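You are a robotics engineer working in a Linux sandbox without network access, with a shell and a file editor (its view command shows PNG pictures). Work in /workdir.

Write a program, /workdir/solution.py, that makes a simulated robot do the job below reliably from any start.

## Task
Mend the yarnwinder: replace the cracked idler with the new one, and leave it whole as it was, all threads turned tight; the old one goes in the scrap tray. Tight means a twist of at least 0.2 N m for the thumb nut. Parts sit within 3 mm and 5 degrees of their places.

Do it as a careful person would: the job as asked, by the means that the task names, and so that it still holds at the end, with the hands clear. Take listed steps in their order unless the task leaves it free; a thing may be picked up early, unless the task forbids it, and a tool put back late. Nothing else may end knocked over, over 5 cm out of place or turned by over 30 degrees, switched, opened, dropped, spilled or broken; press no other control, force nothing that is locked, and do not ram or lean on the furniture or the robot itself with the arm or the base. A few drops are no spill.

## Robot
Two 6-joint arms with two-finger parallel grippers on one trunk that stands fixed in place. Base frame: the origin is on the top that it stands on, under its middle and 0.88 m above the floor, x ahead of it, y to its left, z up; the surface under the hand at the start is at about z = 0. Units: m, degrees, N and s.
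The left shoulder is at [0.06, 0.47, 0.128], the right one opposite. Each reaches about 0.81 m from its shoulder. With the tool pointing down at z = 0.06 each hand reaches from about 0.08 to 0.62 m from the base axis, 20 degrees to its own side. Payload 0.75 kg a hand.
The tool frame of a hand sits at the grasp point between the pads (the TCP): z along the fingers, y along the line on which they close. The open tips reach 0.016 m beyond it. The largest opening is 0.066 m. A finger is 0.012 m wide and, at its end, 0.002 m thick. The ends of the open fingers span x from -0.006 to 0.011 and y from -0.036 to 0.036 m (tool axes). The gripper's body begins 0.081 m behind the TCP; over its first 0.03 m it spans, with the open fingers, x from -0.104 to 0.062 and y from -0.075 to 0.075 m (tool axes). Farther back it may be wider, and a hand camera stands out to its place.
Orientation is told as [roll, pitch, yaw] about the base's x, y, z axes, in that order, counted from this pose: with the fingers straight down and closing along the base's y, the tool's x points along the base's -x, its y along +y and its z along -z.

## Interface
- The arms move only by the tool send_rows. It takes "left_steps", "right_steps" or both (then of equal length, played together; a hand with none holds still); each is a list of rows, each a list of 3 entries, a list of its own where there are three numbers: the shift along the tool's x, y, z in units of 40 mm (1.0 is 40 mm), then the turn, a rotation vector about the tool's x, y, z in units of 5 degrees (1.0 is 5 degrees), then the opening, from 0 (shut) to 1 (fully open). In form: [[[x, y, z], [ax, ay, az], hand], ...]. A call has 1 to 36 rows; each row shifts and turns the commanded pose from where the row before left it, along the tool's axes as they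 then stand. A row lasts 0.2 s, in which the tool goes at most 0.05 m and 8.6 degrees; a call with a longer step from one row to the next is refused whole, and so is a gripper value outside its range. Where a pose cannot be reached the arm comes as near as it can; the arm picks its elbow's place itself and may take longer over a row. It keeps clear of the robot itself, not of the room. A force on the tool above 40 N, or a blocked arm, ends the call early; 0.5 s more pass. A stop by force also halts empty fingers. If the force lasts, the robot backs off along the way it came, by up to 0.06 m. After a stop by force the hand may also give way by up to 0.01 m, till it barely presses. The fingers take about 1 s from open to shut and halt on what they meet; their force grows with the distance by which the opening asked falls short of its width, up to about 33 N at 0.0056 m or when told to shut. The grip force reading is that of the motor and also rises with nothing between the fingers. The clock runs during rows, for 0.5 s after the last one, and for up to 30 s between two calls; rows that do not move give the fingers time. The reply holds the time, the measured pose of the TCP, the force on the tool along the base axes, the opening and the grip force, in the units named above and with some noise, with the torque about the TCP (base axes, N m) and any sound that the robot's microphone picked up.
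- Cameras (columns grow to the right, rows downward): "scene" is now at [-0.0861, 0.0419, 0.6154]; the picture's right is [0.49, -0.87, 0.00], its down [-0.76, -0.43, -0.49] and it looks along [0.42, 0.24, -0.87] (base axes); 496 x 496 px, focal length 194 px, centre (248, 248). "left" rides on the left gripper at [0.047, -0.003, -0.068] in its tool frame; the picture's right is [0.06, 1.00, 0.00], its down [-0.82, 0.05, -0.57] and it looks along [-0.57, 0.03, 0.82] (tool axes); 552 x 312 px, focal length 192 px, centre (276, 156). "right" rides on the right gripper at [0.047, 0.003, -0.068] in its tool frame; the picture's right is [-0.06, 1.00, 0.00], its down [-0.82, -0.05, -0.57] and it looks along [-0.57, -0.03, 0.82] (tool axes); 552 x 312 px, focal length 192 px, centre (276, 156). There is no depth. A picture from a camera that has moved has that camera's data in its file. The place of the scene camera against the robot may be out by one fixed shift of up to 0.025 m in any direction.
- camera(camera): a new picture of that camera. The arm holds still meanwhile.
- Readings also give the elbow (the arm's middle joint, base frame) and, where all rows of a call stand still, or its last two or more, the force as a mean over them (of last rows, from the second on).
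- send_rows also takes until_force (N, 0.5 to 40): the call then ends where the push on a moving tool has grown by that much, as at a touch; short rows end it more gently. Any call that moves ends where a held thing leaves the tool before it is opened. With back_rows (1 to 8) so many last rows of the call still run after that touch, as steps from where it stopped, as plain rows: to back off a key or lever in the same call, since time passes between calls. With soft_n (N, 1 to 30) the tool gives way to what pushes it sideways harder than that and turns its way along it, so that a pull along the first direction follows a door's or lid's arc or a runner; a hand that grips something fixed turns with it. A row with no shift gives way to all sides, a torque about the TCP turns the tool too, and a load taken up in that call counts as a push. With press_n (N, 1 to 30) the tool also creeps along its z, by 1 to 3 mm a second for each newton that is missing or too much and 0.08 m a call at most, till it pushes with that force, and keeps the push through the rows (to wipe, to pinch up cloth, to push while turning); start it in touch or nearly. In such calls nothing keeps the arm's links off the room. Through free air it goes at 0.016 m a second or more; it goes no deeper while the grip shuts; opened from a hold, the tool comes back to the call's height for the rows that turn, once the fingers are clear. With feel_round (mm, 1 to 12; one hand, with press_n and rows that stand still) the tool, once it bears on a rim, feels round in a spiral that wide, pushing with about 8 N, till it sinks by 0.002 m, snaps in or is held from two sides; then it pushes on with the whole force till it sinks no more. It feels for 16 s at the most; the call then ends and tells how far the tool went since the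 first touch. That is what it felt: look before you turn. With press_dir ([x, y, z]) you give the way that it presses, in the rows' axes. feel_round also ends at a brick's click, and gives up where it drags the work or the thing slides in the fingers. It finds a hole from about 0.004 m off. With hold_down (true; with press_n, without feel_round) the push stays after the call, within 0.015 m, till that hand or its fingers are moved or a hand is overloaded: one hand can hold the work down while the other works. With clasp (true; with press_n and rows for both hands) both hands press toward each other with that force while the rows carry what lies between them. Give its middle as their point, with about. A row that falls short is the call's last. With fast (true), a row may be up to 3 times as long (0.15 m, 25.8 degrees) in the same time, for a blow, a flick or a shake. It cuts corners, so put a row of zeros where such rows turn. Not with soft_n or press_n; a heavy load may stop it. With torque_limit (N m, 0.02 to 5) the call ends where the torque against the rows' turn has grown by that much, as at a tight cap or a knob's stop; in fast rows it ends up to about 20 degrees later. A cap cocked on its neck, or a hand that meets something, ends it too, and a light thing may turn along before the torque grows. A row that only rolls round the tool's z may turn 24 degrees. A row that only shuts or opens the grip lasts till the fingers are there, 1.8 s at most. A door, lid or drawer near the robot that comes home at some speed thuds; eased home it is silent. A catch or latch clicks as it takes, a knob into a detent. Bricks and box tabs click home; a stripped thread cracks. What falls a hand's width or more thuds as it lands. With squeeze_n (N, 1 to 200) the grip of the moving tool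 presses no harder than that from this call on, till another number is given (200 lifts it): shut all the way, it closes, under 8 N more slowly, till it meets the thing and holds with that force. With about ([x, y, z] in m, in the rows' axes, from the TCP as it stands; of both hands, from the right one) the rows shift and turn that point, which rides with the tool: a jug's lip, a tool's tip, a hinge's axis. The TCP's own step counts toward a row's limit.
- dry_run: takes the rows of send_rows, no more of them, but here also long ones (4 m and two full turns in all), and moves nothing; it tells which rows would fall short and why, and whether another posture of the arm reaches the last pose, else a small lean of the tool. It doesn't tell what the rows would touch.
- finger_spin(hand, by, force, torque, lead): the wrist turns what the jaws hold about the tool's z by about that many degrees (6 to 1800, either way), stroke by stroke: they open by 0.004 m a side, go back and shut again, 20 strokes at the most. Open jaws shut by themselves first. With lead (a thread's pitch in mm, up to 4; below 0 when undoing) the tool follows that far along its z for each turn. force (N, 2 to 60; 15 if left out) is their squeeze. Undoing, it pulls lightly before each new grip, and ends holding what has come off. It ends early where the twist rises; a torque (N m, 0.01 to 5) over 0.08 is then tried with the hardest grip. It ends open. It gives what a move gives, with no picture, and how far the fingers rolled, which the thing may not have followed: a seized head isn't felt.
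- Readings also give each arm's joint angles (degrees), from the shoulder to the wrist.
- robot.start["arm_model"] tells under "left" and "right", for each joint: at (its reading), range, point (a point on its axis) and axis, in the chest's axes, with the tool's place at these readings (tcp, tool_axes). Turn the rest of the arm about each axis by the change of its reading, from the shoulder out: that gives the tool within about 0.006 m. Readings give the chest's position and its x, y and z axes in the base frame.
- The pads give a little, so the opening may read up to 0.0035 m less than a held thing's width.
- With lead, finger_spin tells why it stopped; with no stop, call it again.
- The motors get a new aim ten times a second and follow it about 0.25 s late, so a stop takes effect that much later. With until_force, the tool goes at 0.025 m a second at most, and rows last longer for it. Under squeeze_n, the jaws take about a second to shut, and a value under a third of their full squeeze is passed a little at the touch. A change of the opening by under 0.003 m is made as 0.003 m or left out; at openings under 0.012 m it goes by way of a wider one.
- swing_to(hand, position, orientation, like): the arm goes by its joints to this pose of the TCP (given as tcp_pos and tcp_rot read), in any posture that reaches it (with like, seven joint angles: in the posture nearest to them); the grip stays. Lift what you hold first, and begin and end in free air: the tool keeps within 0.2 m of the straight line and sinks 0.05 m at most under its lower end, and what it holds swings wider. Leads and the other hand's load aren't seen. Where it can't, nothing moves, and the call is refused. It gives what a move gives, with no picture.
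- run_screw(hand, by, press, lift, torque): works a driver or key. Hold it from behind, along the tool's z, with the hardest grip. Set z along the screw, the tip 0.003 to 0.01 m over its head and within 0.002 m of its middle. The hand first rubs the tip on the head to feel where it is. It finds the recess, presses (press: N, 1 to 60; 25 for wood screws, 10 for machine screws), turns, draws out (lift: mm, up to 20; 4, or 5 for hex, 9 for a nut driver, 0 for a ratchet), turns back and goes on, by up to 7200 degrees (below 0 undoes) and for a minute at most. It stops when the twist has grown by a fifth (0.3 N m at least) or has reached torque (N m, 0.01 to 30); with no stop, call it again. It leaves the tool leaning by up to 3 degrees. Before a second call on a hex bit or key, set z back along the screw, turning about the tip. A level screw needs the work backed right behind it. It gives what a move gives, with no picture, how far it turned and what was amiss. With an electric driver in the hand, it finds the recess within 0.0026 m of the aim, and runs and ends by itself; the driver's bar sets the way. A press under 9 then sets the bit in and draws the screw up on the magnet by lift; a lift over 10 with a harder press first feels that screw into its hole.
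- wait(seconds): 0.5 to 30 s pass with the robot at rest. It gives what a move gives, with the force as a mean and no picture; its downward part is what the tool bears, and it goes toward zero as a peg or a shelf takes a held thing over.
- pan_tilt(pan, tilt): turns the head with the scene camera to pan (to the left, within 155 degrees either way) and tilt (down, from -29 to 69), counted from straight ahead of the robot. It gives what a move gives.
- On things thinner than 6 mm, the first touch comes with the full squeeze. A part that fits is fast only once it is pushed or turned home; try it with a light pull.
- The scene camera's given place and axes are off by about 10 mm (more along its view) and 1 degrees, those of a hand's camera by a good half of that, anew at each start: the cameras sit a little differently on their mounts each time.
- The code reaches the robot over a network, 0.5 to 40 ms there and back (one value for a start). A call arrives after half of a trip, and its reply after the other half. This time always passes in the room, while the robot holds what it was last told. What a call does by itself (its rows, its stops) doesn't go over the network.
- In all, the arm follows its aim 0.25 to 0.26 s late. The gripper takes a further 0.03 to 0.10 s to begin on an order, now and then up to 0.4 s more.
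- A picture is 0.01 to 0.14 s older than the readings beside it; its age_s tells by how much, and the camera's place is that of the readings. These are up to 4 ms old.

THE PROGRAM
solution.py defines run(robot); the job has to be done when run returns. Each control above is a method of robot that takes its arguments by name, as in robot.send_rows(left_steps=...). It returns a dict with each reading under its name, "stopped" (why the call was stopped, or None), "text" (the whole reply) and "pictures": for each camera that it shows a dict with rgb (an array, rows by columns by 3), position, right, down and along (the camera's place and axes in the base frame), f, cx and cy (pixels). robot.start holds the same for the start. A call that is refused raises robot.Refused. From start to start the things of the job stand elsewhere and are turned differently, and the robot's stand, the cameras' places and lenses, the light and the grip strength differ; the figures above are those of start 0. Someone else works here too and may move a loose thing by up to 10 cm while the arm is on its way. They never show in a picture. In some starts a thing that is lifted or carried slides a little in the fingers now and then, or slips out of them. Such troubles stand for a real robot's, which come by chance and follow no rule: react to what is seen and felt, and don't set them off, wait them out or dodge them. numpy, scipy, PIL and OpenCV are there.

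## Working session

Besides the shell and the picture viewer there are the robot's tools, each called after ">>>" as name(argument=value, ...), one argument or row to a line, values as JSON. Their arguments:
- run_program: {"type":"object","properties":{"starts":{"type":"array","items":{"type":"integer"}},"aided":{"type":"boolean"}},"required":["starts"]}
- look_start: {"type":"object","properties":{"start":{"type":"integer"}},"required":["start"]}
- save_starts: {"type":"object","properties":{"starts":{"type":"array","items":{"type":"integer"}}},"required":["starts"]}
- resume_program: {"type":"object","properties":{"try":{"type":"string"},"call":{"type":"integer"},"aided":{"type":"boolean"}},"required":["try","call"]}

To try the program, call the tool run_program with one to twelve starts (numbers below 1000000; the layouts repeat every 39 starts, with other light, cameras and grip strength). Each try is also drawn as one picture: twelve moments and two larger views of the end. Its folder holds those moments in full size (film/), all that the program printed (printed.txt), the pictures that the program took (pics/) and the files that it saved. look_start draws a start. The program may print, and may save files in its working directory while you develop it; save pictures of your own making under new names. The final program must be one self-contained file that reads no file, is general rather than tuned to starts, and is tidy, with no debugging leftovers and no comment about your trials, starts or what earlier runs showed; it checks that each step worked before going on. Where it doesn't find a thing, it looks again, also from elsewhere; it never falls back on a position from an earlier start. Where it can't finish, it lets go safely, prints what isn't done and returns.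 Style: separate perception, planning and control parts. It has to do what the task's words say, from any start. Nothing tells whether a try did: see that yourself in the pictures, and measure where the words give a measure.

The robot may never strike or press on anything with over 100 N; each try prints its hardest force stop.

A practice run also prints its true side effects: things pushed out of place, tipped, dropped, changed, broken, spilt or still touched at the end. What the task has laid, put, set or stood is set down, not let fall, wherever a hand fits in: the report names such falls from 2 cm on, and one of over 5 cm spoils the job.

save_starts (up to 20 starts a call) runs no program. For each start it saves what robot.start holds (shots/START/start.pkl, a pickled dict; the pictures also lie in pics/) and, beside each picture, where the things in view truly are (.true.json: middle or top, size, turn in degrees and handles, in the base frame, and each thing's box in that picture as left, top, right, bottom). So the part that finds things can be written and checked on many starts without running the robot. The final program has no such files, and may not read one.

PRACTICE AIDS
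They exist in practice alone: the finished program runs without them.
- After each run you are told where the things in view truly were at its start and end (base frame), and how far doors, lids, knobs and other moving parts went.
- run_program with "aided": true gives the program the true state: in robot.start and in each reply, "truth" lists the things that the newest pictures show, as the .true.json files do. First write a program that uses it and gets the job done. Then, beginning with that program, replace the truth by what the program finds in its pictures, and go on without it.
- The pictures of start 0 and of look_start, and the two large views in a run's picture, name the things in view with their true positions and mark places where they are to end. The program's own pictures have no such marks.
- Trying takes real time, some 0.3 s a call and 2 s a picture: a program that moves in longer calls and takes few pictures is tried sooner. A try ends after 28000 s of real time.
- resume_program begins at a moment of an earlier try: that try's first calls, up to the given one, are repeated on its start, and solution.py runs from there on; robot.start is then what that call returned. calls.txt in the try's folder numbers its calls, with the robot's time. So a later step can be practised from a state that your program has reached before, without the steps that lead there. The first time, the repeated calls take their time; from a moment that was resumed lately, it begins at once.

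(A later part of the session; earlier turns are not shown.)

>>> run_program(
  starts=[0,1,2,5,9,14,18,22,27,31,33,36],
  aided=true,
)

```text
start 0: the program ran to its end; ended at 585 s after 376 calls; force stops 0; side effects: none; picture: runs/031_start0/film.png
truly, at the start (base frame, m): yarnwinder base middle [0.306, 0.093, 0.059], turned -69.0 degrees; drive wheel middle [0.282, 0.155, 0.043], turned -69.0 degrees; new idler middle [0.215, 0.28, 0.008], turned -80.0 degrees; wheel cover middle [0.3, 0.108, 0.051], turned -69.0 degrees; thumb nut middle [0.302, 0.103, 0.062], turned -69.0 degrees; winder crank middle [0.274, 0.176, 0.087], turned -69.0 degrees; winding cone middle [0.319, 0.06, 0.099], turned -69.0 degrees; cracked idler middle [0.302, 0.103, 0.035], turned -69.0 degrees; scrap tray top [0.348, 0.327, 0.004], turned -82.0 degrees; scrap tray middle [0.348, 0.327, 0.014], turned -82.0 degrees; bag sealer plug middle [0.393, -0.57, 0.085], turned -90.0 degrees; stapler arm middle [0.25, 0.499, 0.041], turned to -0.0 degrees (shut 0.0, open 9.0); paste pot middle [0.51, 0.4, 0.015], turned -90.0 degrees; stapler middle [0.25, 0.5, 0.016], turned -90.0 degrees; mount board card middle [0.45, 0.52, 0.002], turned -90.0 degrees; kitchen scale tare button middle [0.214, -0.425, 0.019], slid to -0.0 (shut 0.0, open 0.002)
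truly, at the end (base frame, m): yarnwinder base middle [0.306, 0.093, 0.059], turned -69.0 degrees; wheel cover middle [0.3, 0.109, 0.051], turned -69.0 degrees; thumb nut middle [0.105, 0.017, 0.007], turned 29.0 degrees; cracked idler middle [0.149, 0.121, 0.008], turned -97.0 degrees; bag sealer plug middle [0.393, -0.57, 0.085], turned -90.0 degrees; kitchen scale tare button middle [0.214, -0.425, 0.019], slid to -0.0 (shut 0.0, open 0.002); kitchen scale middle [0.3, -0.37, 0.009], turned -90.0 degrees; carded fat quarter middle [0.25, -0.14, 0.008], turned 0.0 degrees; bag sealer cord middle [0.256, -0.704, 0.007]; weaving frame base middle [0.56, -0.457, 0.053], turned -89.0 degrees; rolled tape measure middle [0.39, -0.15, 0.009], turned 90.0 degrees
truly, parts that move: stapler arm turns from 0 (shut) to 9 (open) degrees: -0 at the start, -0 to -0 on the way, -0 at the end; kitchen scale tare button slides from 0 (shut) to 2 (open) mm: -0 at the start, -0 to -0 on the way, -0 at the end
[202] the base is not where it was
[213] the base is not where it was
[223] the base is not where it was
[233] the base is not where it was
[243] the base is not where it was
[273] the nut is not where it was
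[291] the fingers missed the nut
[312] the fingers missed the nut
[334] the fingers missed the nut
[350] the nut is not where it was
[374] the fingers missed the nut
[375] Stopped, because it went wrong again and again. Not done: refit nut, scrap old idler, set crank

start 1: the program ran to its end; ended at 294 s after 131 calls; force stops 0; side effects: none; picture: runs/031_start1/film.png
truly, at the start (base frame, m): yarnwinder base middle [0.254, 0.093, 0.059], turned -83.0 degrees; new idler middle [0.248, 0.335, 0.008], turned -63.0 degrees; wheel cover middle [0.252, 0.109, 0.051], turned -83.0 degrees; thumb nut middle [0.253, 0.104, 0.062], turned -83.0 degrees; winder crank middle [0.243, 0.181, 0.087], turned -83.0 degrees; winding cone middle [0.259, 0.057, 0.099], turned -83.0 degrees; scrap tray top [0.361, 0.297, 0.004], turned -88.0 degrees; stapler arm middle [0.25, 0.499, 0.041], turned to -0.0 degrees (shut 0.0, open 9.0); bag sealer plug middle [0.393, -0.57, 0.085], turned -90.0 degrees; stapler middle [0.25, 0.5, 0.016], turned -90.0 degrees; scrap tray middle [0.361, 0.297, 0.014], turned -88.0 degrees; paste pot middle [0.51, 0.4, 0.015], turned -90.0 degrees; mount board card middle [0.45, 0.52, 0.002], turned -90.0 degrees; kitchen scale tare button middle [0.214, -0.425, 0.019], slid to -0.0 (shut 0.0, open 0.002); kitchen scale middle [0.3, -0.37, 0.009], turned -90.0 degrees; pattern weight middle [0.62, 0.47, 0.023], turned 90.0 degrees
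truly, at the end (base frame, m): yarnwinder base middle [0.254, 0.093, 0.059], turned -83.0 degrees; new idler middle [0.248, 0.335, 0.008], turned -63.0 degrees; wheel cover middle [0.352, 0.306, 0.049], turned 72.0 degrees; thumb nut middle [0.118, 0.111, 0.007], turned 100.0 degrees; winder crank middle [0.329, 0.238, 0.088], turned 72.0 degrees; winding cone middle [0.368, 0.361, 0.099], turned 70.0 degrees; cracked idler middle [0.253, 0.104, 0.035], turned -83.0 degrees; bag sealer plug middle [0.393, -0.57, 0.085], turned -90.0 degrees; yarnwinder leaflet middle [0.53, 0.145, 0.133], turned -90.0 degrees; scrap tray middle [0.361, 0.297, 0.014], turned -88.0 degrees; carded fat quarter middle [0.25, -0.14, 0.008], turned 0.0 degrees; kitchen scale tare button middle [0.214, -0.425, 0.019], slid to -0.0 (shut 0.0, open 0.002); kitchen scale middle [0.3, -0.37, 0.009], turned -90.0 degrees; rolled tape measure middle [0.39, -0.15, 0.009], turned 90.0 degrees; bag sealer cord middle [0.256, -0.704, 0.007]; weaving frame base middle [0.545, -0.441, 0.053], turned -94.0 degrees
truly, parts that move: stapler arm turns from 0 (shut) to 9 (open) degrees: -0 at the start, -0 to -0 on the way, -0 at the end; kitchen scale tare button slides from 0 (shut) to 2 (open) mm: -0 at the start, -0 to -0 on the way, -0 at the end
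[126] Stopped, because there is no free spot on the table. Not done: remove old idler, fit new idler, refit works, set crank, refit nut, scrap old idler, set crank

start 2: the program ran to its end; ended at 19 s after 3 calls; force stops 0; side effects: none; picture: runs/031_start2/film.png
truly, at the start (base frame, m): yarnwinder base middle [0.298, 0.017, 0.059], turned -124.0 degrees; drive wheel middle [0.335, 0.071, 0.043], turned -124.0 degrees; new idler middle [0.221, 0.226, 0.008], turned -86.0 degrees; wheel cover middle [0.307, 0.03, 0.051], turned -124.0 degrees; thumb nut middle [0.304, 0.025, 0.062], turned -124.0 degrees; winder crank middle [0.348, 0.09, 0.087], turned -124.0 degrees; winding cone middle [0.278, -0.013, 0.099], turned -124.0 degrees; cracked idler middle [0.304, 0.025, 0.035], turned -124.0 degrees; scrap tray top [0.341, 0.211, 0.004], turned 166.0 degrees; scrap tray middle [0.341, 0.211, 0.014], turned 166.0 degrees; yarnwinder leaflet middle [0.53, 0.095, 0.133], turned -90.0 degrees; carded fat quarter middle [0.25, -0.19, 0.008], turned 0.0 degrees; stapler arm middle [0.25, 0.449, 0.041], turned to -0.0 degrees (shut 0.0, open 9.0); paste pot middle [0.51, 0.35, 0.015], turned -90.0 degrees; stapler middle [0.25, 0.45, 0.016], turned -90.0 degrees; rolled tape measure middle [0.39, -0.2, 0.009], turned 90.0 degrees
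truly, at the end (base frame, m): yarnwinder base middle [0.298, 0.017, 0.059], turned -124.0 degrees; drive wheel middle [0.335, 0.071, 0.043], turned -124.0 degrees; new idler middle [0.221, 0.226, 0.008], turned -86.0 degrees; wheel cover middle [0.307, 0.03, 0.051], turned -124.0 degrees; thumb nut middle [0.304, 0.025, 0.062], turned -124.0 degrees; winder crank middle [0.348, 0.09, 0.087], turned -124.0 degrees; winding cone middle [0.278, -0.013, 0.099], turned -124.0 degrees; cracked idler middle [0.304, 0.025, 0.035], turned -124.0 degrees; scrap tray top [0.341, 0.211, 0.004], turned 166.0 degrees; yarnwinder leaflet middle [0.53, 0.095, 0.133], turned -90.0 degrees; scrap tray middle [0.341, 0.211, 0.014], turned 166.0 degrees; kitchen scale middle [0.3, -0.42, 0.009], turned -90.0 degrees; kitchen scale tare button middle [0.214, -0.475, 0.019], slid to -0.0 (shut 0.0, open 0.002); bag sealer plug middle [0.393, -0.62, 0.085], turned -90.0 degrees; rolled tape measure middle [0.39, -0.2, 0.009], turned 90.0 degrees; carded fat quarter middle [0.25, -0.19, 0.008], turned 0.0 degrees
truly, parts that move: stapler arm turns from 0 (shut) to 9 (open) degrees: -0 at the start, -0 to -0 on the way, -0 at the end; kitchen scale tare button slides from 0 (shut) to 2 (open) mm: -0 at the start, -0 to -0 on the way, -0 at the end
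[2] Stopped, because a pose is out of the arm's reach. Not done: survey, remove nut, park works, remove old idler, fit new idler, refit works, set crank, refit nut, scrap old idler, set crank

start 5: the program ran to its end; ended at 298 s after 138 calls; force stops 0; side effects: none; picture: runs/031_start5/film.png
truly, at the start (base frame, m): yarnwinder base middle [0.139, 0.136, 0.059], turned -83.0 degrees; new idler middle [0.219, 0.31, 0.008], turned -72.0 degrees; wheel cover middle [0.137, 0.151, 0.051], turned -83.0 degrees; thumb nut middle [0.138, 0.146, 0.062], turned -83.0 degrees; winder crank middle [0.129, 0.224, 0.087], turned -83.0 degrees; winding cone middle [0.143, 0.1, 0.099], turned -83.0 degrees; scrap tray top [0.332, 0.344, 0.004], turned -99.0 degrees; bag sealer plug middle [0.393, -0.57, 0.085], turned -90.0 degrees; stapler arm middle [0.25, 0.499, 0.041], turned to -0.0 degrees (shut 0.0, open 9.0); kitchen scale tare button middle [0.214, -0.425, 0.019], slid to -0.0 (shut 0.0, open 0.002); stapler middle [0.25, 0.5, 0.016], turned -90.0 degrees; scrap tray middle [0.332, 0.344, 0.014], turned -99.0 degrees; kitchen scale middle [0.3, -0.37, 0.009], turned -90.0 degrees; mount board card middle [0.45, 0.52, 0.002], turned -90.0 degrees; paste pot middle [0.51, 0.4, 0.015], turned -90.0 degrees; bag sealer cord middle [0.256, -0.704, 0.007]
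truly, at the end (base frame, m): yarnwinder base middle [0.139, 0.136, 0.059], turned -83.0 degrees; new idler middle [0.219, 0.31, 0.008], turned -72.0 degrees; wheel cover middle [0.325, 0.333, 0.049], turned -79.0 degrees; thumb nut middle [0.269, 0.151, 0.007], turned 133.0 degrees; winder crank middle [0.31, 0.404, 0.088], turned -78.0 degrees; winding cone middle [0.334, 0.276, 0.099], turned -79.0 degrees; cracked idler middle [0.138, 0.146, 0.035], turned -83.0 degrees; bag sealer plug middle [0.393, -0.57, 0.085], turned -90.0 degrees; kitchen scale tare button middle [0.214, -0.425, 0.019], slid to -0.0 (shut 0.0, open 0.002); kitchen scale middle [0.3, -0.37, 0.009], turned -90.0 degrees; scrap tray middle [0.332, 0.344, 0.014], turned -99.0 degrees; carded fat quarter middle [0.25, -0.14, 0.008], turned 0.0 degrees; bag sealer cord middle [0.256, -0.704, 0.007]; weaving frame base middle [0.546, -0.435, 0.053], turned -88.0 degrees; yarnwinder leaflet middle [0.53, 0.145, 0.133], turned -90.0 degrees; stapler arm middle [0.25, 0.499, 0.041], turned to -0.0 degrees (shut 0.0, open 9.0)
truly, parts that move: stapler arm turns from 0 (shut) to 9 (open) degrees: -0 at the start, -0 to -0 on the way, -0 at the end; kitchen scale tare button slides from 0 (shut) to 2 (open) mm: -0 at the start, -0 to -0 on the way, -0 at the end
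[132] Stopped, because there is no free spot on the table. Not done: remove old idler, fit new idler, refit works, set crank, refit nut, scrap old idler, set crank

start 9: the program ran to its end; ended at 296 s after 141 calls; force stops 0; side effects: none; picture: runs/031_start9/film.png
truly, at the start (base frame, m): yarnwinder base middle [0.168, 0.069, 0.059], turned -108.0 degrees; new idler middle [0.233, 0.33, 0.008], turned -101.0 degrees; wheel cover middle [0.173, 0.084, 0.051], turned -108.0 degrees; thumb nut middle [0.172, 0.079, 0.062], turned -108.0 degrees; winder crank middle [0.196, 0.153, 0.087], turned -108.0 degrees; winding cone middle [0.157, 0.035, 0.099], turned -108.0 degrees; scrap tray top [0.35, 0.268, 0.004], turned -129.0 degrees; stapler arm middle [0.25, 0.499, 0.041], turned to -0.0 degrees (shut 0.0, open 9.0); bag sealer plug middle [0.393, -0.57, 0.085], turned -90.0 degrees; stapler middle [0.25, 0.5, 0.016], turned -90.0 degrees; mount board card middle [0.45, 0.52, 0.002], turned -90.0 degrees; paste pot middle [0.51, 0.4, 0.015], turned -90.0 degrees; scrap tray middle [0.35, 0.268, 0.014], turned -129.0 degrees; kitchen scale middle [0.3, -0.37, 0.009], turned -90.0 degrees; pattern weight middle [0.62, 0.47, 0.023], turned 90.0 degrees; ink pad middle [0.3, 0.71, 0.008], turned -90.0 degrees
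truly, at the end (base frame, m): yarnwinder base middle [0.169, 0.068, 0.059], turned -108.0 degrees; new idler middle [0.233, 0.33, 0.008], turned -101.0 degrees; wheel cover middle [0.341, 0.263, 0.049], turned -109.0 degrees; thumb nut middle [0.305, 0.063, 0.007], turned 75.0 degrees; winder crank middle [0.365, 0.331, 0.088], turned -109.0 degrees; winding cone middle [0.321, 0.21, 0.099], turned -108.0 degrees; cracked idler middle [0.173, 0.078, 0.035], turned -107.0 degrees; bag sealer plug middle [0.393, -0.57, 0.085], turned -90.0 degrees; carded fat quarter middle [0.25, -0.14, 0.008], turned 0.0 degrees; kitchen scale middle [0.3, -0.37, 0.009], turned -90.0 degrees; scrap tray middle [0.35, 0.268, 0.014], turned -129.0 degrees; rolled tape measure middle [0.39, -0.15, 0.009], turned 90.0 degrees; yarnwinder leaflet middle [0.53, 0.145, 0.133], turned -90.0 degrees; bag sealer cord middle [0.256, -0.704, 0.007]; weaving frame base middle [0.554, -0.449, 0.053], turned -85.0 degrees
truly, parts that move: stapler arm turns from 0 (shut) to 9 (open) degrees: -0 at the start, -0 to -0 on the way, -0 at the end; bag sealer arm turns from 20 (shut) to 0 (open) degrees: 20 at the start, 20 to 20 on the way, 20 at the end
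[135] Stopped, because there is no free spot on the table. Not done: remove old idler, fit new idler, refit works, set crank, refit nut, scrap old idler, set crank

start 14: the program ran to its end; ended at 463 s after 250 calls; force stops 0; side effects: none; picture: runs/031_start14/film.png
truly, at the start (base frame, m): yarnwinder base middle [0.165, 0.1, 0.059], turned -60.0 degrees; new idler middle [0.223, 0.306, 0.008], turned -97.0 degrees; wheel cover middle [0.157, 0.114, 0.051], turned -60.0 degrees; thumb nut middle [0.16, 0.109, 0.062], turned -60.0 degrees; winder crank middle [0.122, 0.177, 0.087], turned -60.0 degrees; winding cone middle [0.183, 0.069, 0.099], turned -60.0 degrees; scrap tray top [0.36, 0.27, 0.004], turned -105.0 degrees; bag sealer plug middle [0.393, -0.57, 0.085], turned -90.0 degrees; kitchen scale tare button middle [0.214, -0.425, 0.019], slid to -0.0 (shut 0.0, open 0.002); kitchen scale middle [0.3, -0.37, 0.009], turned -90.0 degrees; stapler arm middle [0.25, 0.499, 0.041], turned to -0.0 degrees (shut 0.0, open 9.0); scrap tray middle [0.36, 0.27, 0.014], turned -105.0 degrees; stapler middle [0.25, 0.5, 0.016], turned -90.0 degrees; bag sealer cord middle [0.256, -0.704, 0.007]; weaving frame base middle [0.558, -0.462, 0.053], turned -97.0 degrees; yarnwinder leaflet middle [0.53, 0.145, 0.133], turned -90.0 degrees
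truly, at the end (base frame, m): yarnwinder base middle [0.165, 0.1, 0.059], turned -60.0 degrees; new idler middle [0.16, 0.109, 0.035], turned -135.0 degrees; wheel cover middle [0.351, 0.278, 0.049], turned 54.0 degrees; thumb nut middle [0.3, 0.132, 0.007], turned 49.0 degrees; winder crank middle [0.309, 0.22, 0.088], turned 55.0 degrees; winding cone middle [0.382, 0.321, 0.1], turned 54.0 degrees; cracked idler middle [0.348, 0.055, 0.008], turned -25.0 degrees; scrap tray middle [0.36, 0.27, 0.014], turned -105.0 degrees; yarnwinder leaflet middle [0.53, 0.145, 0.133], turned -90.0 degrees; bag sealer plug middle [0.393, -0.57, 0.085], turned -90.0 degrees; paste pot middle [0.51, 0.4, 0.015], turned -90.0 degrees; stapler arm middle [0.25, 0.499, 0.041], turned to -0.0 degrees (shut 0.0, open 9.0); stapler middle [0.25, 0.5, 0.016], turned -90.0 degrees; kitchen scale tare button middle [0.214, -0.425, 0.019], slid to -0.0 (shut 0.0, open 0.002); kitchen scale middle [0.3, -0.37, 0.009], turned -90.0 degrees; mount board card middle [0.45, 0.52, 0.002], turned -90.0 degrees
truly, parts that move: kitchen scale tare button slides from 0 (shut) to 2 (open) mm: -0 at the start, -0 to -0 on the way, -0 at the end; stapler arm turns from 0 (shut) to 9 (open) degrees: -0 at the start, -0 to -0 on the way, -0 at the end
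[186] the base is not where it was
[196] the base is not where it was
[206] the base is not where it was
[215] the base is not where it was
[224] the base is not where it was
[233] the base is not where it was
[234] Stopped, because it went wrong again and again. Not done: refit works, set crank, refit nut, scrap old idler, set crank

start 18: the program ran to its end; ended at 296 s after 142 calls; force stops 0; side effects: none; picture: runs/031_start18/film.png
truly, at the start (base frame, m): yarnwinder base middle [0.244, 0.041, 0.059], turned -63.0 degrees; new idler middle [0.208, 0.271, 0.008], turned -58.0 degrees; wheel cover middle [0.237, 0.055, 0.051], turned -63.0 degrees; thumb nut middle [0.239, 0.05, 0.062], turned -63.0 degrees; winder crank middle [0.203, 0.119, 0.087], turned -63.0 degrees; winding cone middle [0.26, 0.008, 0.099], turned -63.0 degrees; scrap tray top [0.322, 0.258, 0.004], turned -84.0 degrees; carded fat quarter middle [0.25, -0.19, 0.008], turned 0.0 degrees; yarnwinder leaflet middle [0.53, 0.095, 0.133], turned -90.0 degrees; rolled tape measure middle [0.39, -0.2, 0.009], turned 90.0 degrees; scrap tray middle [0.322, 0.258, 0.014], turned -84.0 degrees; stapler arm middle [0.25, 0.449, 0.041], turned to -0.0 degrees (shut 0.0, open 9.0); stapler middle [0.25, 0.45, 0.016], turned -90.0 degrees; button blank middle [0.566, -0.153, 0.009], turned 90.0 degrees; button blank middle [0.566, -0.2, 0.009], turned 90.0 degrees; paste pot middle [0.51, 0.35, 0.015], turned -90.0 degrees
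truly, at the end (base frame, m): yarnwinder base middle [0.244, 0.041, 0.059], turned -63.0 degrees; new idler middle [0.208, 0.271, 0.008], turned -58.0 degrees; wheel cover middle [0.329, 0.247, 0.049], turned -105.0 degrees; thumb nut middle [0.348, 0.128, 0.007], turned 47.0 degrees; winder crank middle [0.347, 0.317, 0.088], turned -105.0 degrees; winding cone middle [0.317, 0.191, 0.099], turned -105.0 degrees; cracked idler middle [0.239, 0.049, 0.035], turned -63.0 degrees; scrap tray top [0.322, 0.258, 0.004], turned -84.0 degrees; scrap tray middle [0.322, 0.258, 0.014], turned -84.0 degrees; kitchen scale middle [0.3, -0.42, 0.009], turned -90.0 degrees; carded fat quarter middle [0.25, -0.19, 0.008], turned 0.0 degrees; yarnwinder leaflet middle [0.53, 0.095, 0.133], turned -90.0 degrees; bag sealer plug middle [0.393, -0.62, 0.085], turned -90.0 degrees; kitchen scale tare button middle [0.214, -0.475, 0.019], slid to -0.0 (shut 0.0, open 0.002); rolled tape measure middle [0.39, -0.2, 0.009], turned 90.0 degrees; weaving frame base middle [0.546, -0.475, 0.053], turned -91.0 degrees
truly, parts that move: stapler arm turns from 0 (shut) to 9 (open) degrees: -0 at the start, -0 to -0 on the way, -0 at the end; kitchen scale tare button slides from 0 (shut) to 2 (open) mm: -0 at the start, -0 to -0 on the way, -0 at the end
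[137] Stopped, because there is no free spot on the table. Not done: remove old idler, fit new idler, refit works, set crank, refit nut, scrap old idler, set crank

start 22: the program ran to its end; ended at 318 s after 146 calls; force stops 0; side effects: none; picture: runs/031_start22/film.png
truly, at the start (base frame, m): yarnwinder base middle [0.219, 0.01, 0.059], turned -56.0 degrees; new idler middle [0.226, 0.284, 0.008], turned -104.0 degrees; wheel cover middle [0.21, 0.023, 0.051], turned -56.0 degrees; thumb nut middle [0.213, 0.018, 0.062], turned -56.0 degrees; winder crank middle [0.17, 0.083, 0.087], turned -56.0 degrees; winding cone middle [0.24, -0.02, 0.099], turned -56.0 degrees; scrap tray top [0.333, 0.278, 0.004], turned -79.0 degrees; carded fat quarter middle [0.25, -0.19, 0.008], turned 0.0 degrees; rolled tape measure middle [0.39, -0.2, 0.009], turned 90.0 degrees; scrap tray middle [0.333, 0.278, 0.014], turned -79.0 degrees; yarnwinder leaflet middle [0.53, 0.095, 0.133], turned -90.0 degrees; stapler arm middle [0.25, 0.449, 0.041], turned to -0.0 degrees (shut 0.0, open 9.0); stapler middle [0.25, 0.45, 0.016], turned -90.0 degrees; button blank middle [0.566, -0.153, 0.009], turned 90.0 degrees; paste pot middle [0.51, 0.35, 0.015], turned -90.0 degrees; button blank middle [0.566, -0.2, 0.009], turned 90.0 degrees
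truly, at the end (base frame, m): yarnwinder base middle [0.219, 0.01, 0.059], turned -56.0 degrees; new idler middle [0.226, 0.284, 0.008], turned -104.0 degrees; wheel cover middle [0.342, 0.268, 0.049], turned -99.0 degrees; thumb nut middle [0.331, 0.085, 0.007], turned -72.0 degrees; winder crank middle [0.353, 0.339, 0.088], turned -99.0 degrees; winding cone middle [0.335, 0.211, 0.099], turned -99.0 degrees; cracked idler middle [0.213, 0.019, 0.035], turned -56.0 degrees; scrap tray top [0.333, 0.278, 0.004], turned -79.0 degrees; carded fat quarter middle [0.25, -0.19, 0.008], turned 0.0 degrees; kitchen scale middle [0.3, -0.42, 0.009], turned -90.0 degrees; bag sealer plug middle [0.393, -0.62, 0.085], turned -90.0 degrees; kitchen scale tare button middle [0.214, -0.475, 0.019], slid to -0.0 (shut 0.0, open 0.002); yarnwinder leaflet middle [0.53, 0.095, 0.133], turned -90.0 degrees; rolled tape measure middle [0.39, -0.2, 0.009], turned 90.0 degrees; scrap tray middle [0.333, 0.278, 0.014], turned -79.0 degrees; weaving frame base middle [0.549, -0.477, 0.053], turned -86.0 degrees
truly, parts that move: stapler arm turns from 0 (shut) to 9 (open) degrees: -0 at the start, -0 to -0 on the way, -0 at the end; kitchen scale tare button slides from 0 (shut) to 2 (open) mm: -0 at the start, -0 to -0 on the way, -0 at the end
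[141] Stopped, because there is no free spot on the table. Not done: remove old idler, fit new idler, refit works, set crank, refit nut, scrap old idler, set crank

start 27: the program ran to its end; ended at 297 s after 139 calls; force stops 0; side effects: none; picture: runs/031_start27/film.png
truly, at the start (base frame, m): yarnwinder base middle [0.303, 0.065, 0.059], turned -58.0 degrees; drive wheel middle [0.268, 0.12, 0.043], turned -58.0 degrees; new idler middle [0.208, 0.344, 0.008], turned -108.0 degrees; wheel cover middle [0.294, 0.078, 0.051], turned -58.0 degrees; thumb nut middle [0.297, 0.073, 0.062], turned -58.0 degrees; winder crank middle [0.256, 0.14, 0.087], turned -58.0 degrees; winding cone middle [0.322, 0.034, 0.099], turned -58.0 degrees; cracked idler middle [0.297, 0.073, 0.035], turned -58.0 degrees; scrap tray top [0.359, 0.341, 0.004], turned -81.0 degrees; carded fat quarter middle [0.25, -0.14, 0.008], turned 0.0 degrees; rolled tape measure middle [0.39, -0.15, 0.009], turned 90.0 degrees; scrap tray middle [0.359, 0.341, 0.014], turned -81.0 degrees; stapler arm middle [0.25, 0.499, 0.041], turned to -0.0 degrees (shut 0.0, open 9.0); yarnwinder leaflet middle [0.53, 0.145, 0.133], turned -90.0 degrees; stapler middle [0.25, 0.5, 0.016], turned -90.0 degrees; button blank middle [0.566, -0.103, 0.009], turned 90.0 degrees
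truly, at the end (base frame, m): yarnwinder base middle [0.303, 0.065, 0.059], turned -58.0 degrees; new idler middle [0.208, 0.344, 0.008], turned -108.0 degrees; wheel cover middle [0.367, 0.33, 0.049], turned -101.0 degrees; thumb nut middle [0.185, -0.003, 0.007], turned 90.0 degrees; winder crank middle [0.381, 0.401, 0.088], turned -101.0 degrees; winding cone middle [0.358, 0.273, 0.098], turned -102.0 degrees; cracked idler middle [0.298, 0.073, 0.035], turned -58.0 degrees; scrap tray top [0.359, 0.341, 0.004], turned -81.0 degrees; yarnwinder leaflet middle [0.53, 0.145, 0.133], turned -90.0 degrees; bag sealer plug middle [0.393, -0.57, 0.085], turned -90.0 degrees; carded fat quarter middle [0.25, -0.14, 0.008], turned 0.0 degrees; rolled tape measure middle [0.39, -0.15, 0.009], turned 90.0 degrees; kitchen scale middle [0.3, -0.37, 0.009], turned -90.0 degrees; kitchen scale tare button middle [0.214, -0.425, 0.019], slid to -0.0 (shut 0.0, open 0.002); scrap tray middle [0.359, 0.341, 0.014], turned -81.0 degrees; button blank middle [0.566, -0.103, 0.009], turned 90.0 degrees
truly, parts that move: stapler arm turns from 0 (shut) to 9 (open) degrees: -0 at the start, -0 to -0 on the way, -0 at the end; kitchen scale tare button slides from 0 (shut) to 2 (open) mm: -0 at the start, -0 to -0 on the way, -0 at the end
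[134] Stopped, because there is no free spot on the table. Not done: remove old idler, fit new idler, refit works, set crank, refit nut, scrap old idler, set crank

start 31: the program ran to its end; ended at 687 s after 359 calls; force stops 0; side effects: mend idler old is still touched; mend scrap is still touched; picture: runs/031_start31/film.png
truly, at the start (base frame, m): yarnwinder base middle [0.182, 0.103, 0.059], turned -47.0 degrees; new idler middle [0.26, 0.282, 0.008], turned -124.0 degrees; wheel cover middle [0.171, 0.115, 0.051], turned -47.0 degrees; thumb nut middle [0.174, 0.111, 0.062], turned -47.0 degrees; winder crank middle [0.121, 0.168, 0.087], turned -47.0 degrees; winding cone middle [0.206, 0.077, 0.099], turned -47.0 degrees; scrap tray top [0.359, 0.303, 0.004], turned -99.0 degrees; scrap tray middle [0.359, 0.303, 0.014], turned -99.0 degrees; bag sealer plug middle [0.393, -0.57, 0.085], turned -90.0 degrees; stapler arm middle [0.25, 0.499, 0.041], turned to -0.0 degrees (shut 0.0, open 9.0); stapler middle [0.25, 0.5, 0.016], turned -90.0 degrees; kitchen scale tare button middle [0.214, -0.425, 0.019], slid to -0.0 (shut 0.0, open 0.002); kitchen scale middle [0.3, -0.37, 0.009], turned -90.0 degrees; paste pot middle [0.51, 0.4, 0.015], turned -90.0 degrees; yarnwinder leaflet middle [0.53, 0.145, 0.133], turned -90.0 degrees; mount board card middle [0.45, 0.52, 0.002], turned -90.0 degrees
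truly, at the end (base frame, m): yarnwinder base middle [0.181, 0.106, 0.059], turned -48.0 degrees; wheel cover middle [0.171, 0.119, 0.05], turned -48.0 degrees; thumb nut middle [0.174, 0.114, 0.062], turned 23.0 degrees; winder crank middle [0.122, 0.172, 0.087], turned -47.0 degrees; winding cone middle [0.205, 0.08, 0.099], turned -47.0 degrees; cracked idler middle [0.266, 0.377, 0.23], turned -120.0 degrees; scrap tray top [0.262, 0.373, 0.22], turned -116.0 degrees; scrap tray middle [0.263, 0.374, 0.23], turned -116.0 degrees; stapler arm middle [0.25, 0.499, 0.041], turned to -0.0 degrees (shut 0.0, open 9.0); stapler middle [0.25, 0.5, 0.016], turned -90.0 degrees; bag sealer plug middle [0.393, -0.57, 0.085], turned -90.0 degrees; kitchen scale tare button middle [0.214, -0.425, 0.019], slid to -0.0 (shut 0.0, open 0.002); kitchen scale middle [0.3, -0.37, 0.009], turned -90.0 degrees; paste pot middle [0.51, 0.4, 0.015], turned -90.0 degrees; mount board card middle [0.45, 0.52, 0.002], turned -90.0 degrees; yarnwinder leaflet middle [0.53, 0.145, 0.133], turned -90.0 degrees
truly, parts that move: stapler arm turns from 0 (shut) to 9 (open) degrees: -0 at the start, -0 to -0 on the way, -0 at the end; kitchen scale tare button slides from 0 (shut) to 2 (open) mm: -0 at the start, -0 to -0 on the way, -0 at the end; bag sealer arm turns from 20 (shut) to 0 (open) degrees: 20 at the start, 20 to 20 on the way, 20 at the end
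[309] nut tightened with 0.56 N m
[341] the tray is not where it was
[358] Stopped, because the old idler was not found. Not done: scrap old idler, set crank

start 33: the program ran to its end; ended at 307 s after 138 calls; force stops 0; side effects: none; picture: runs/031_start33/film.png
truly, at the start (base frame, m): yarnwinder base middle [0.227, 0.139, 0.059], turned -111.0 degrees; new idler middle [0.152, 0.367, 0.008], turned -80.0 degrees; wheel cover middle [0.233, 0.154, 0.051], turned -111.0 degrees; thumb nut middle [0.231, 0.149, 0.062], turned -111.0 degrees; winder crank middle [0.259, 0.222, 0.087], turned -111.0 degrees; winding cone middle [0.214, 0.105, 0.099], turned -111.0 degrees; scrap tray top [0.304, 0.362, 0.004], turned -175.0 degrees; bag sealer plug middle [0.343, -0.52, 0.085], turned -90.0 degrees; stapler arm middle [0.2, 0.549, 0.041], turned to -0.0 degrees (shut 0.0, open 9.0); paste pot middle [0.46, 0.45, 0.015], turned -90.0 degrees; mount board card middle [0.4, 0.57, 0.002], turned -90.0 degrees; scrap tray middle [0.304, 0.362, 0.014], turned -175.0 degrees; stapler middle [0.2, 0.55, 0.016], turned -90.0 degrees; kitchen scale tare button middle [0.164, -0.375, 0.019], slid to -0.0 (shut 0.0, open 0.002); kitchen scale middle [0.25, -0.32, 0.009], turned -90.0 degrees; pattern weight middle [0.57, 0.52, 0.023], turned 90.0 degrees
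truly, at the end (base frame, m): yarnwinder base middle [0.228, 0.138, 0.059], turned -111.0 degrees; new idler middle [0.152, 0.367, 0.008], turned -80.0 degrees; wheel cover middle [0.316, 0.357, 0.049], turned 25.0 degrees; thumb nut middle [0.109, 0.205, 0.007], turned 34.0 degrees; winder crank middle [0.252, 0.326, 0.088], turned 25.0 degrees; winding cone middle [0.369, 0.38, 0.099], turned 26.0 degrees; cracked idler middle [0.231, 0.148, 0.035], turned -111.0 degrees; bag sealer plug middle [0.343, -0.52, 0.085], turned -90.0 degrees; yarnwinder leaflet middle [0.484, 0.195, 0.133], turned -91.0 degrees; scrap tray middle [0.304, 0.362, 0.014], turned -175.0 degrees; carded fat quarter middle [0.2, -0.09, 0.008], turned 0.0 degrees; rolled tape measure middle [0.34, -0.1, 0.009], turned 90.0 degrees; kitchen scale tare button middle [0.164, -0.375, 0.019], slid to -0.0 (shut 0.0, open 0.002); kitchen scale middle [0.25, -0.32, 0.009], turned -90.0 degrees; weaving frame base middle [0.494, -0.385, 0.053], turned -94.0 degrees; bag sealer cord middle [0.206, -0.654, 0.007]
truly, parts that move: stapler arm turns from 0 (shut) to 9 (open) degrees: -0 at the start, -0 to -0 on the way, -0 at the end; kitchen scale tare button slides from 0 (shut) to 2 (open) mm: -0 at the start, -0 to -0 on the way, -0 at the end
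[133] Stopped, because there is no free spot on the table. Not done: remove old idler, fit new idler, refit works, set crank, refit nut, scrap old idler, set crank

start 36: the program ran to its end; ended at 306 s after 145 calls; force stops 0; side effects: none; picture: runs/031_start36/film.png
truly, at the start (base frame, m): yarnwinder base middle [0.219, 0.014, 0.059], turned -45.0 degrees; new idler middle [0.239, 0.221, 0.008], turned -93.0 degrees; wheel cover middle [0.208, 0.026, 0.051], turned -45.0 degrees; thumb nut middle [0.212, 0.022, 0.062], turned -45.0 degrees; winder crank middle [0.157, 0.077, 0.087], turned -45.0 degrees; winding cone middle [0.244, -0.011, 0.099], turned -45.0 degrees; cracked idler middle [0.212, 0.022, 0.035], turned -45.0 degrees; scrap tray top [0.347, 0.232, 0.004], turned 89.0 degrees; carded fat quarter middle [0.25, -0.19, 0.008], turned 0.0 degrees; scrap tray middle [0.347, 0.232, 0.014], turned 89.0 degrees; rolled tape measure middle [0.39, -0.2, 0.009], turned 90.0 degrees; yarnwinder leaflet middle [0.53, 0.095, 0.133], turned -90.0 degrees; stapler arm middle [0.25, 0.449, 0.041], turned to -0.0 degrees (shut 0.0, open 9.0); stapler middle [0.25, 0.45, 0.016], turned -90.0 degrees; paste pot middle [0.51, 0.35, 0.015], turned -90.0 degrees; button blank middle [0.566, -0.153, 0.009], turned 90.0 degrees
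truly, at the end (base frame, m): yarnwinder base middle [0.219, 0.014, 0.059], turned -45.0 degrees; new idler middle [0.239, 0.221, 0.008], turned -93.0 degrees; wheel cover middle [0.352, 0.22, 0.049], turned -112.0 degrees; thumb nut middle [0.327, 0.097, 0.007], turned 23.0 degrees; winder crank middle [0.379, 0.286, 0.088], turned -112.0 degrees; winding cone middle [0.333, 0.165, 0.099], turned -113.0 degrees; cracked idler middle [0.212, 0.021, 0.035], turned -46.0 degrees; scrap tray top [0.347, 0.232, 0.004], turned 89.0 degrees; carded fat quarter middle [0.25, -0.19, 0.008], turned 0.0 degrees; kitchen scale middle [0.3, -0.42, 0.009], turned -90.0 degrees; bag sealer plug middle [0.393, -0.62, 0.085], turned -90.0 degrees; scrap tray middle [0.347, 0.232, 0.014], turned 89.0 degrees; yarnwinder leaflet middle [0.53, 0.095, 0.133], turned -90.0 degrees; rolled tape measure middle [0.39, -0.2, 0.009], turned 90.0 degrees; weaving frame base middle [0.541, -0.464, 0.053], turned -92.0 degrees; button blank middle [0.566, -0.153, 0.009], turned 90.0 degrees
truly, parts that move: stapler arm turns from 0 (shut) to 9 (open) degrees: -0 at the start, -0 to -0 on the way, -0 at the end; kitchen scale tare button slides from 0 (shut) to 2 (open) mm: -0 at the start, -0 to -0 on the way, -0 at the end
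[140] Stopped, because there is no free spot on the table. Not done: remove old idler, fit new idler, refit works, set crank, refit nut, scrap old idler, set crank
```

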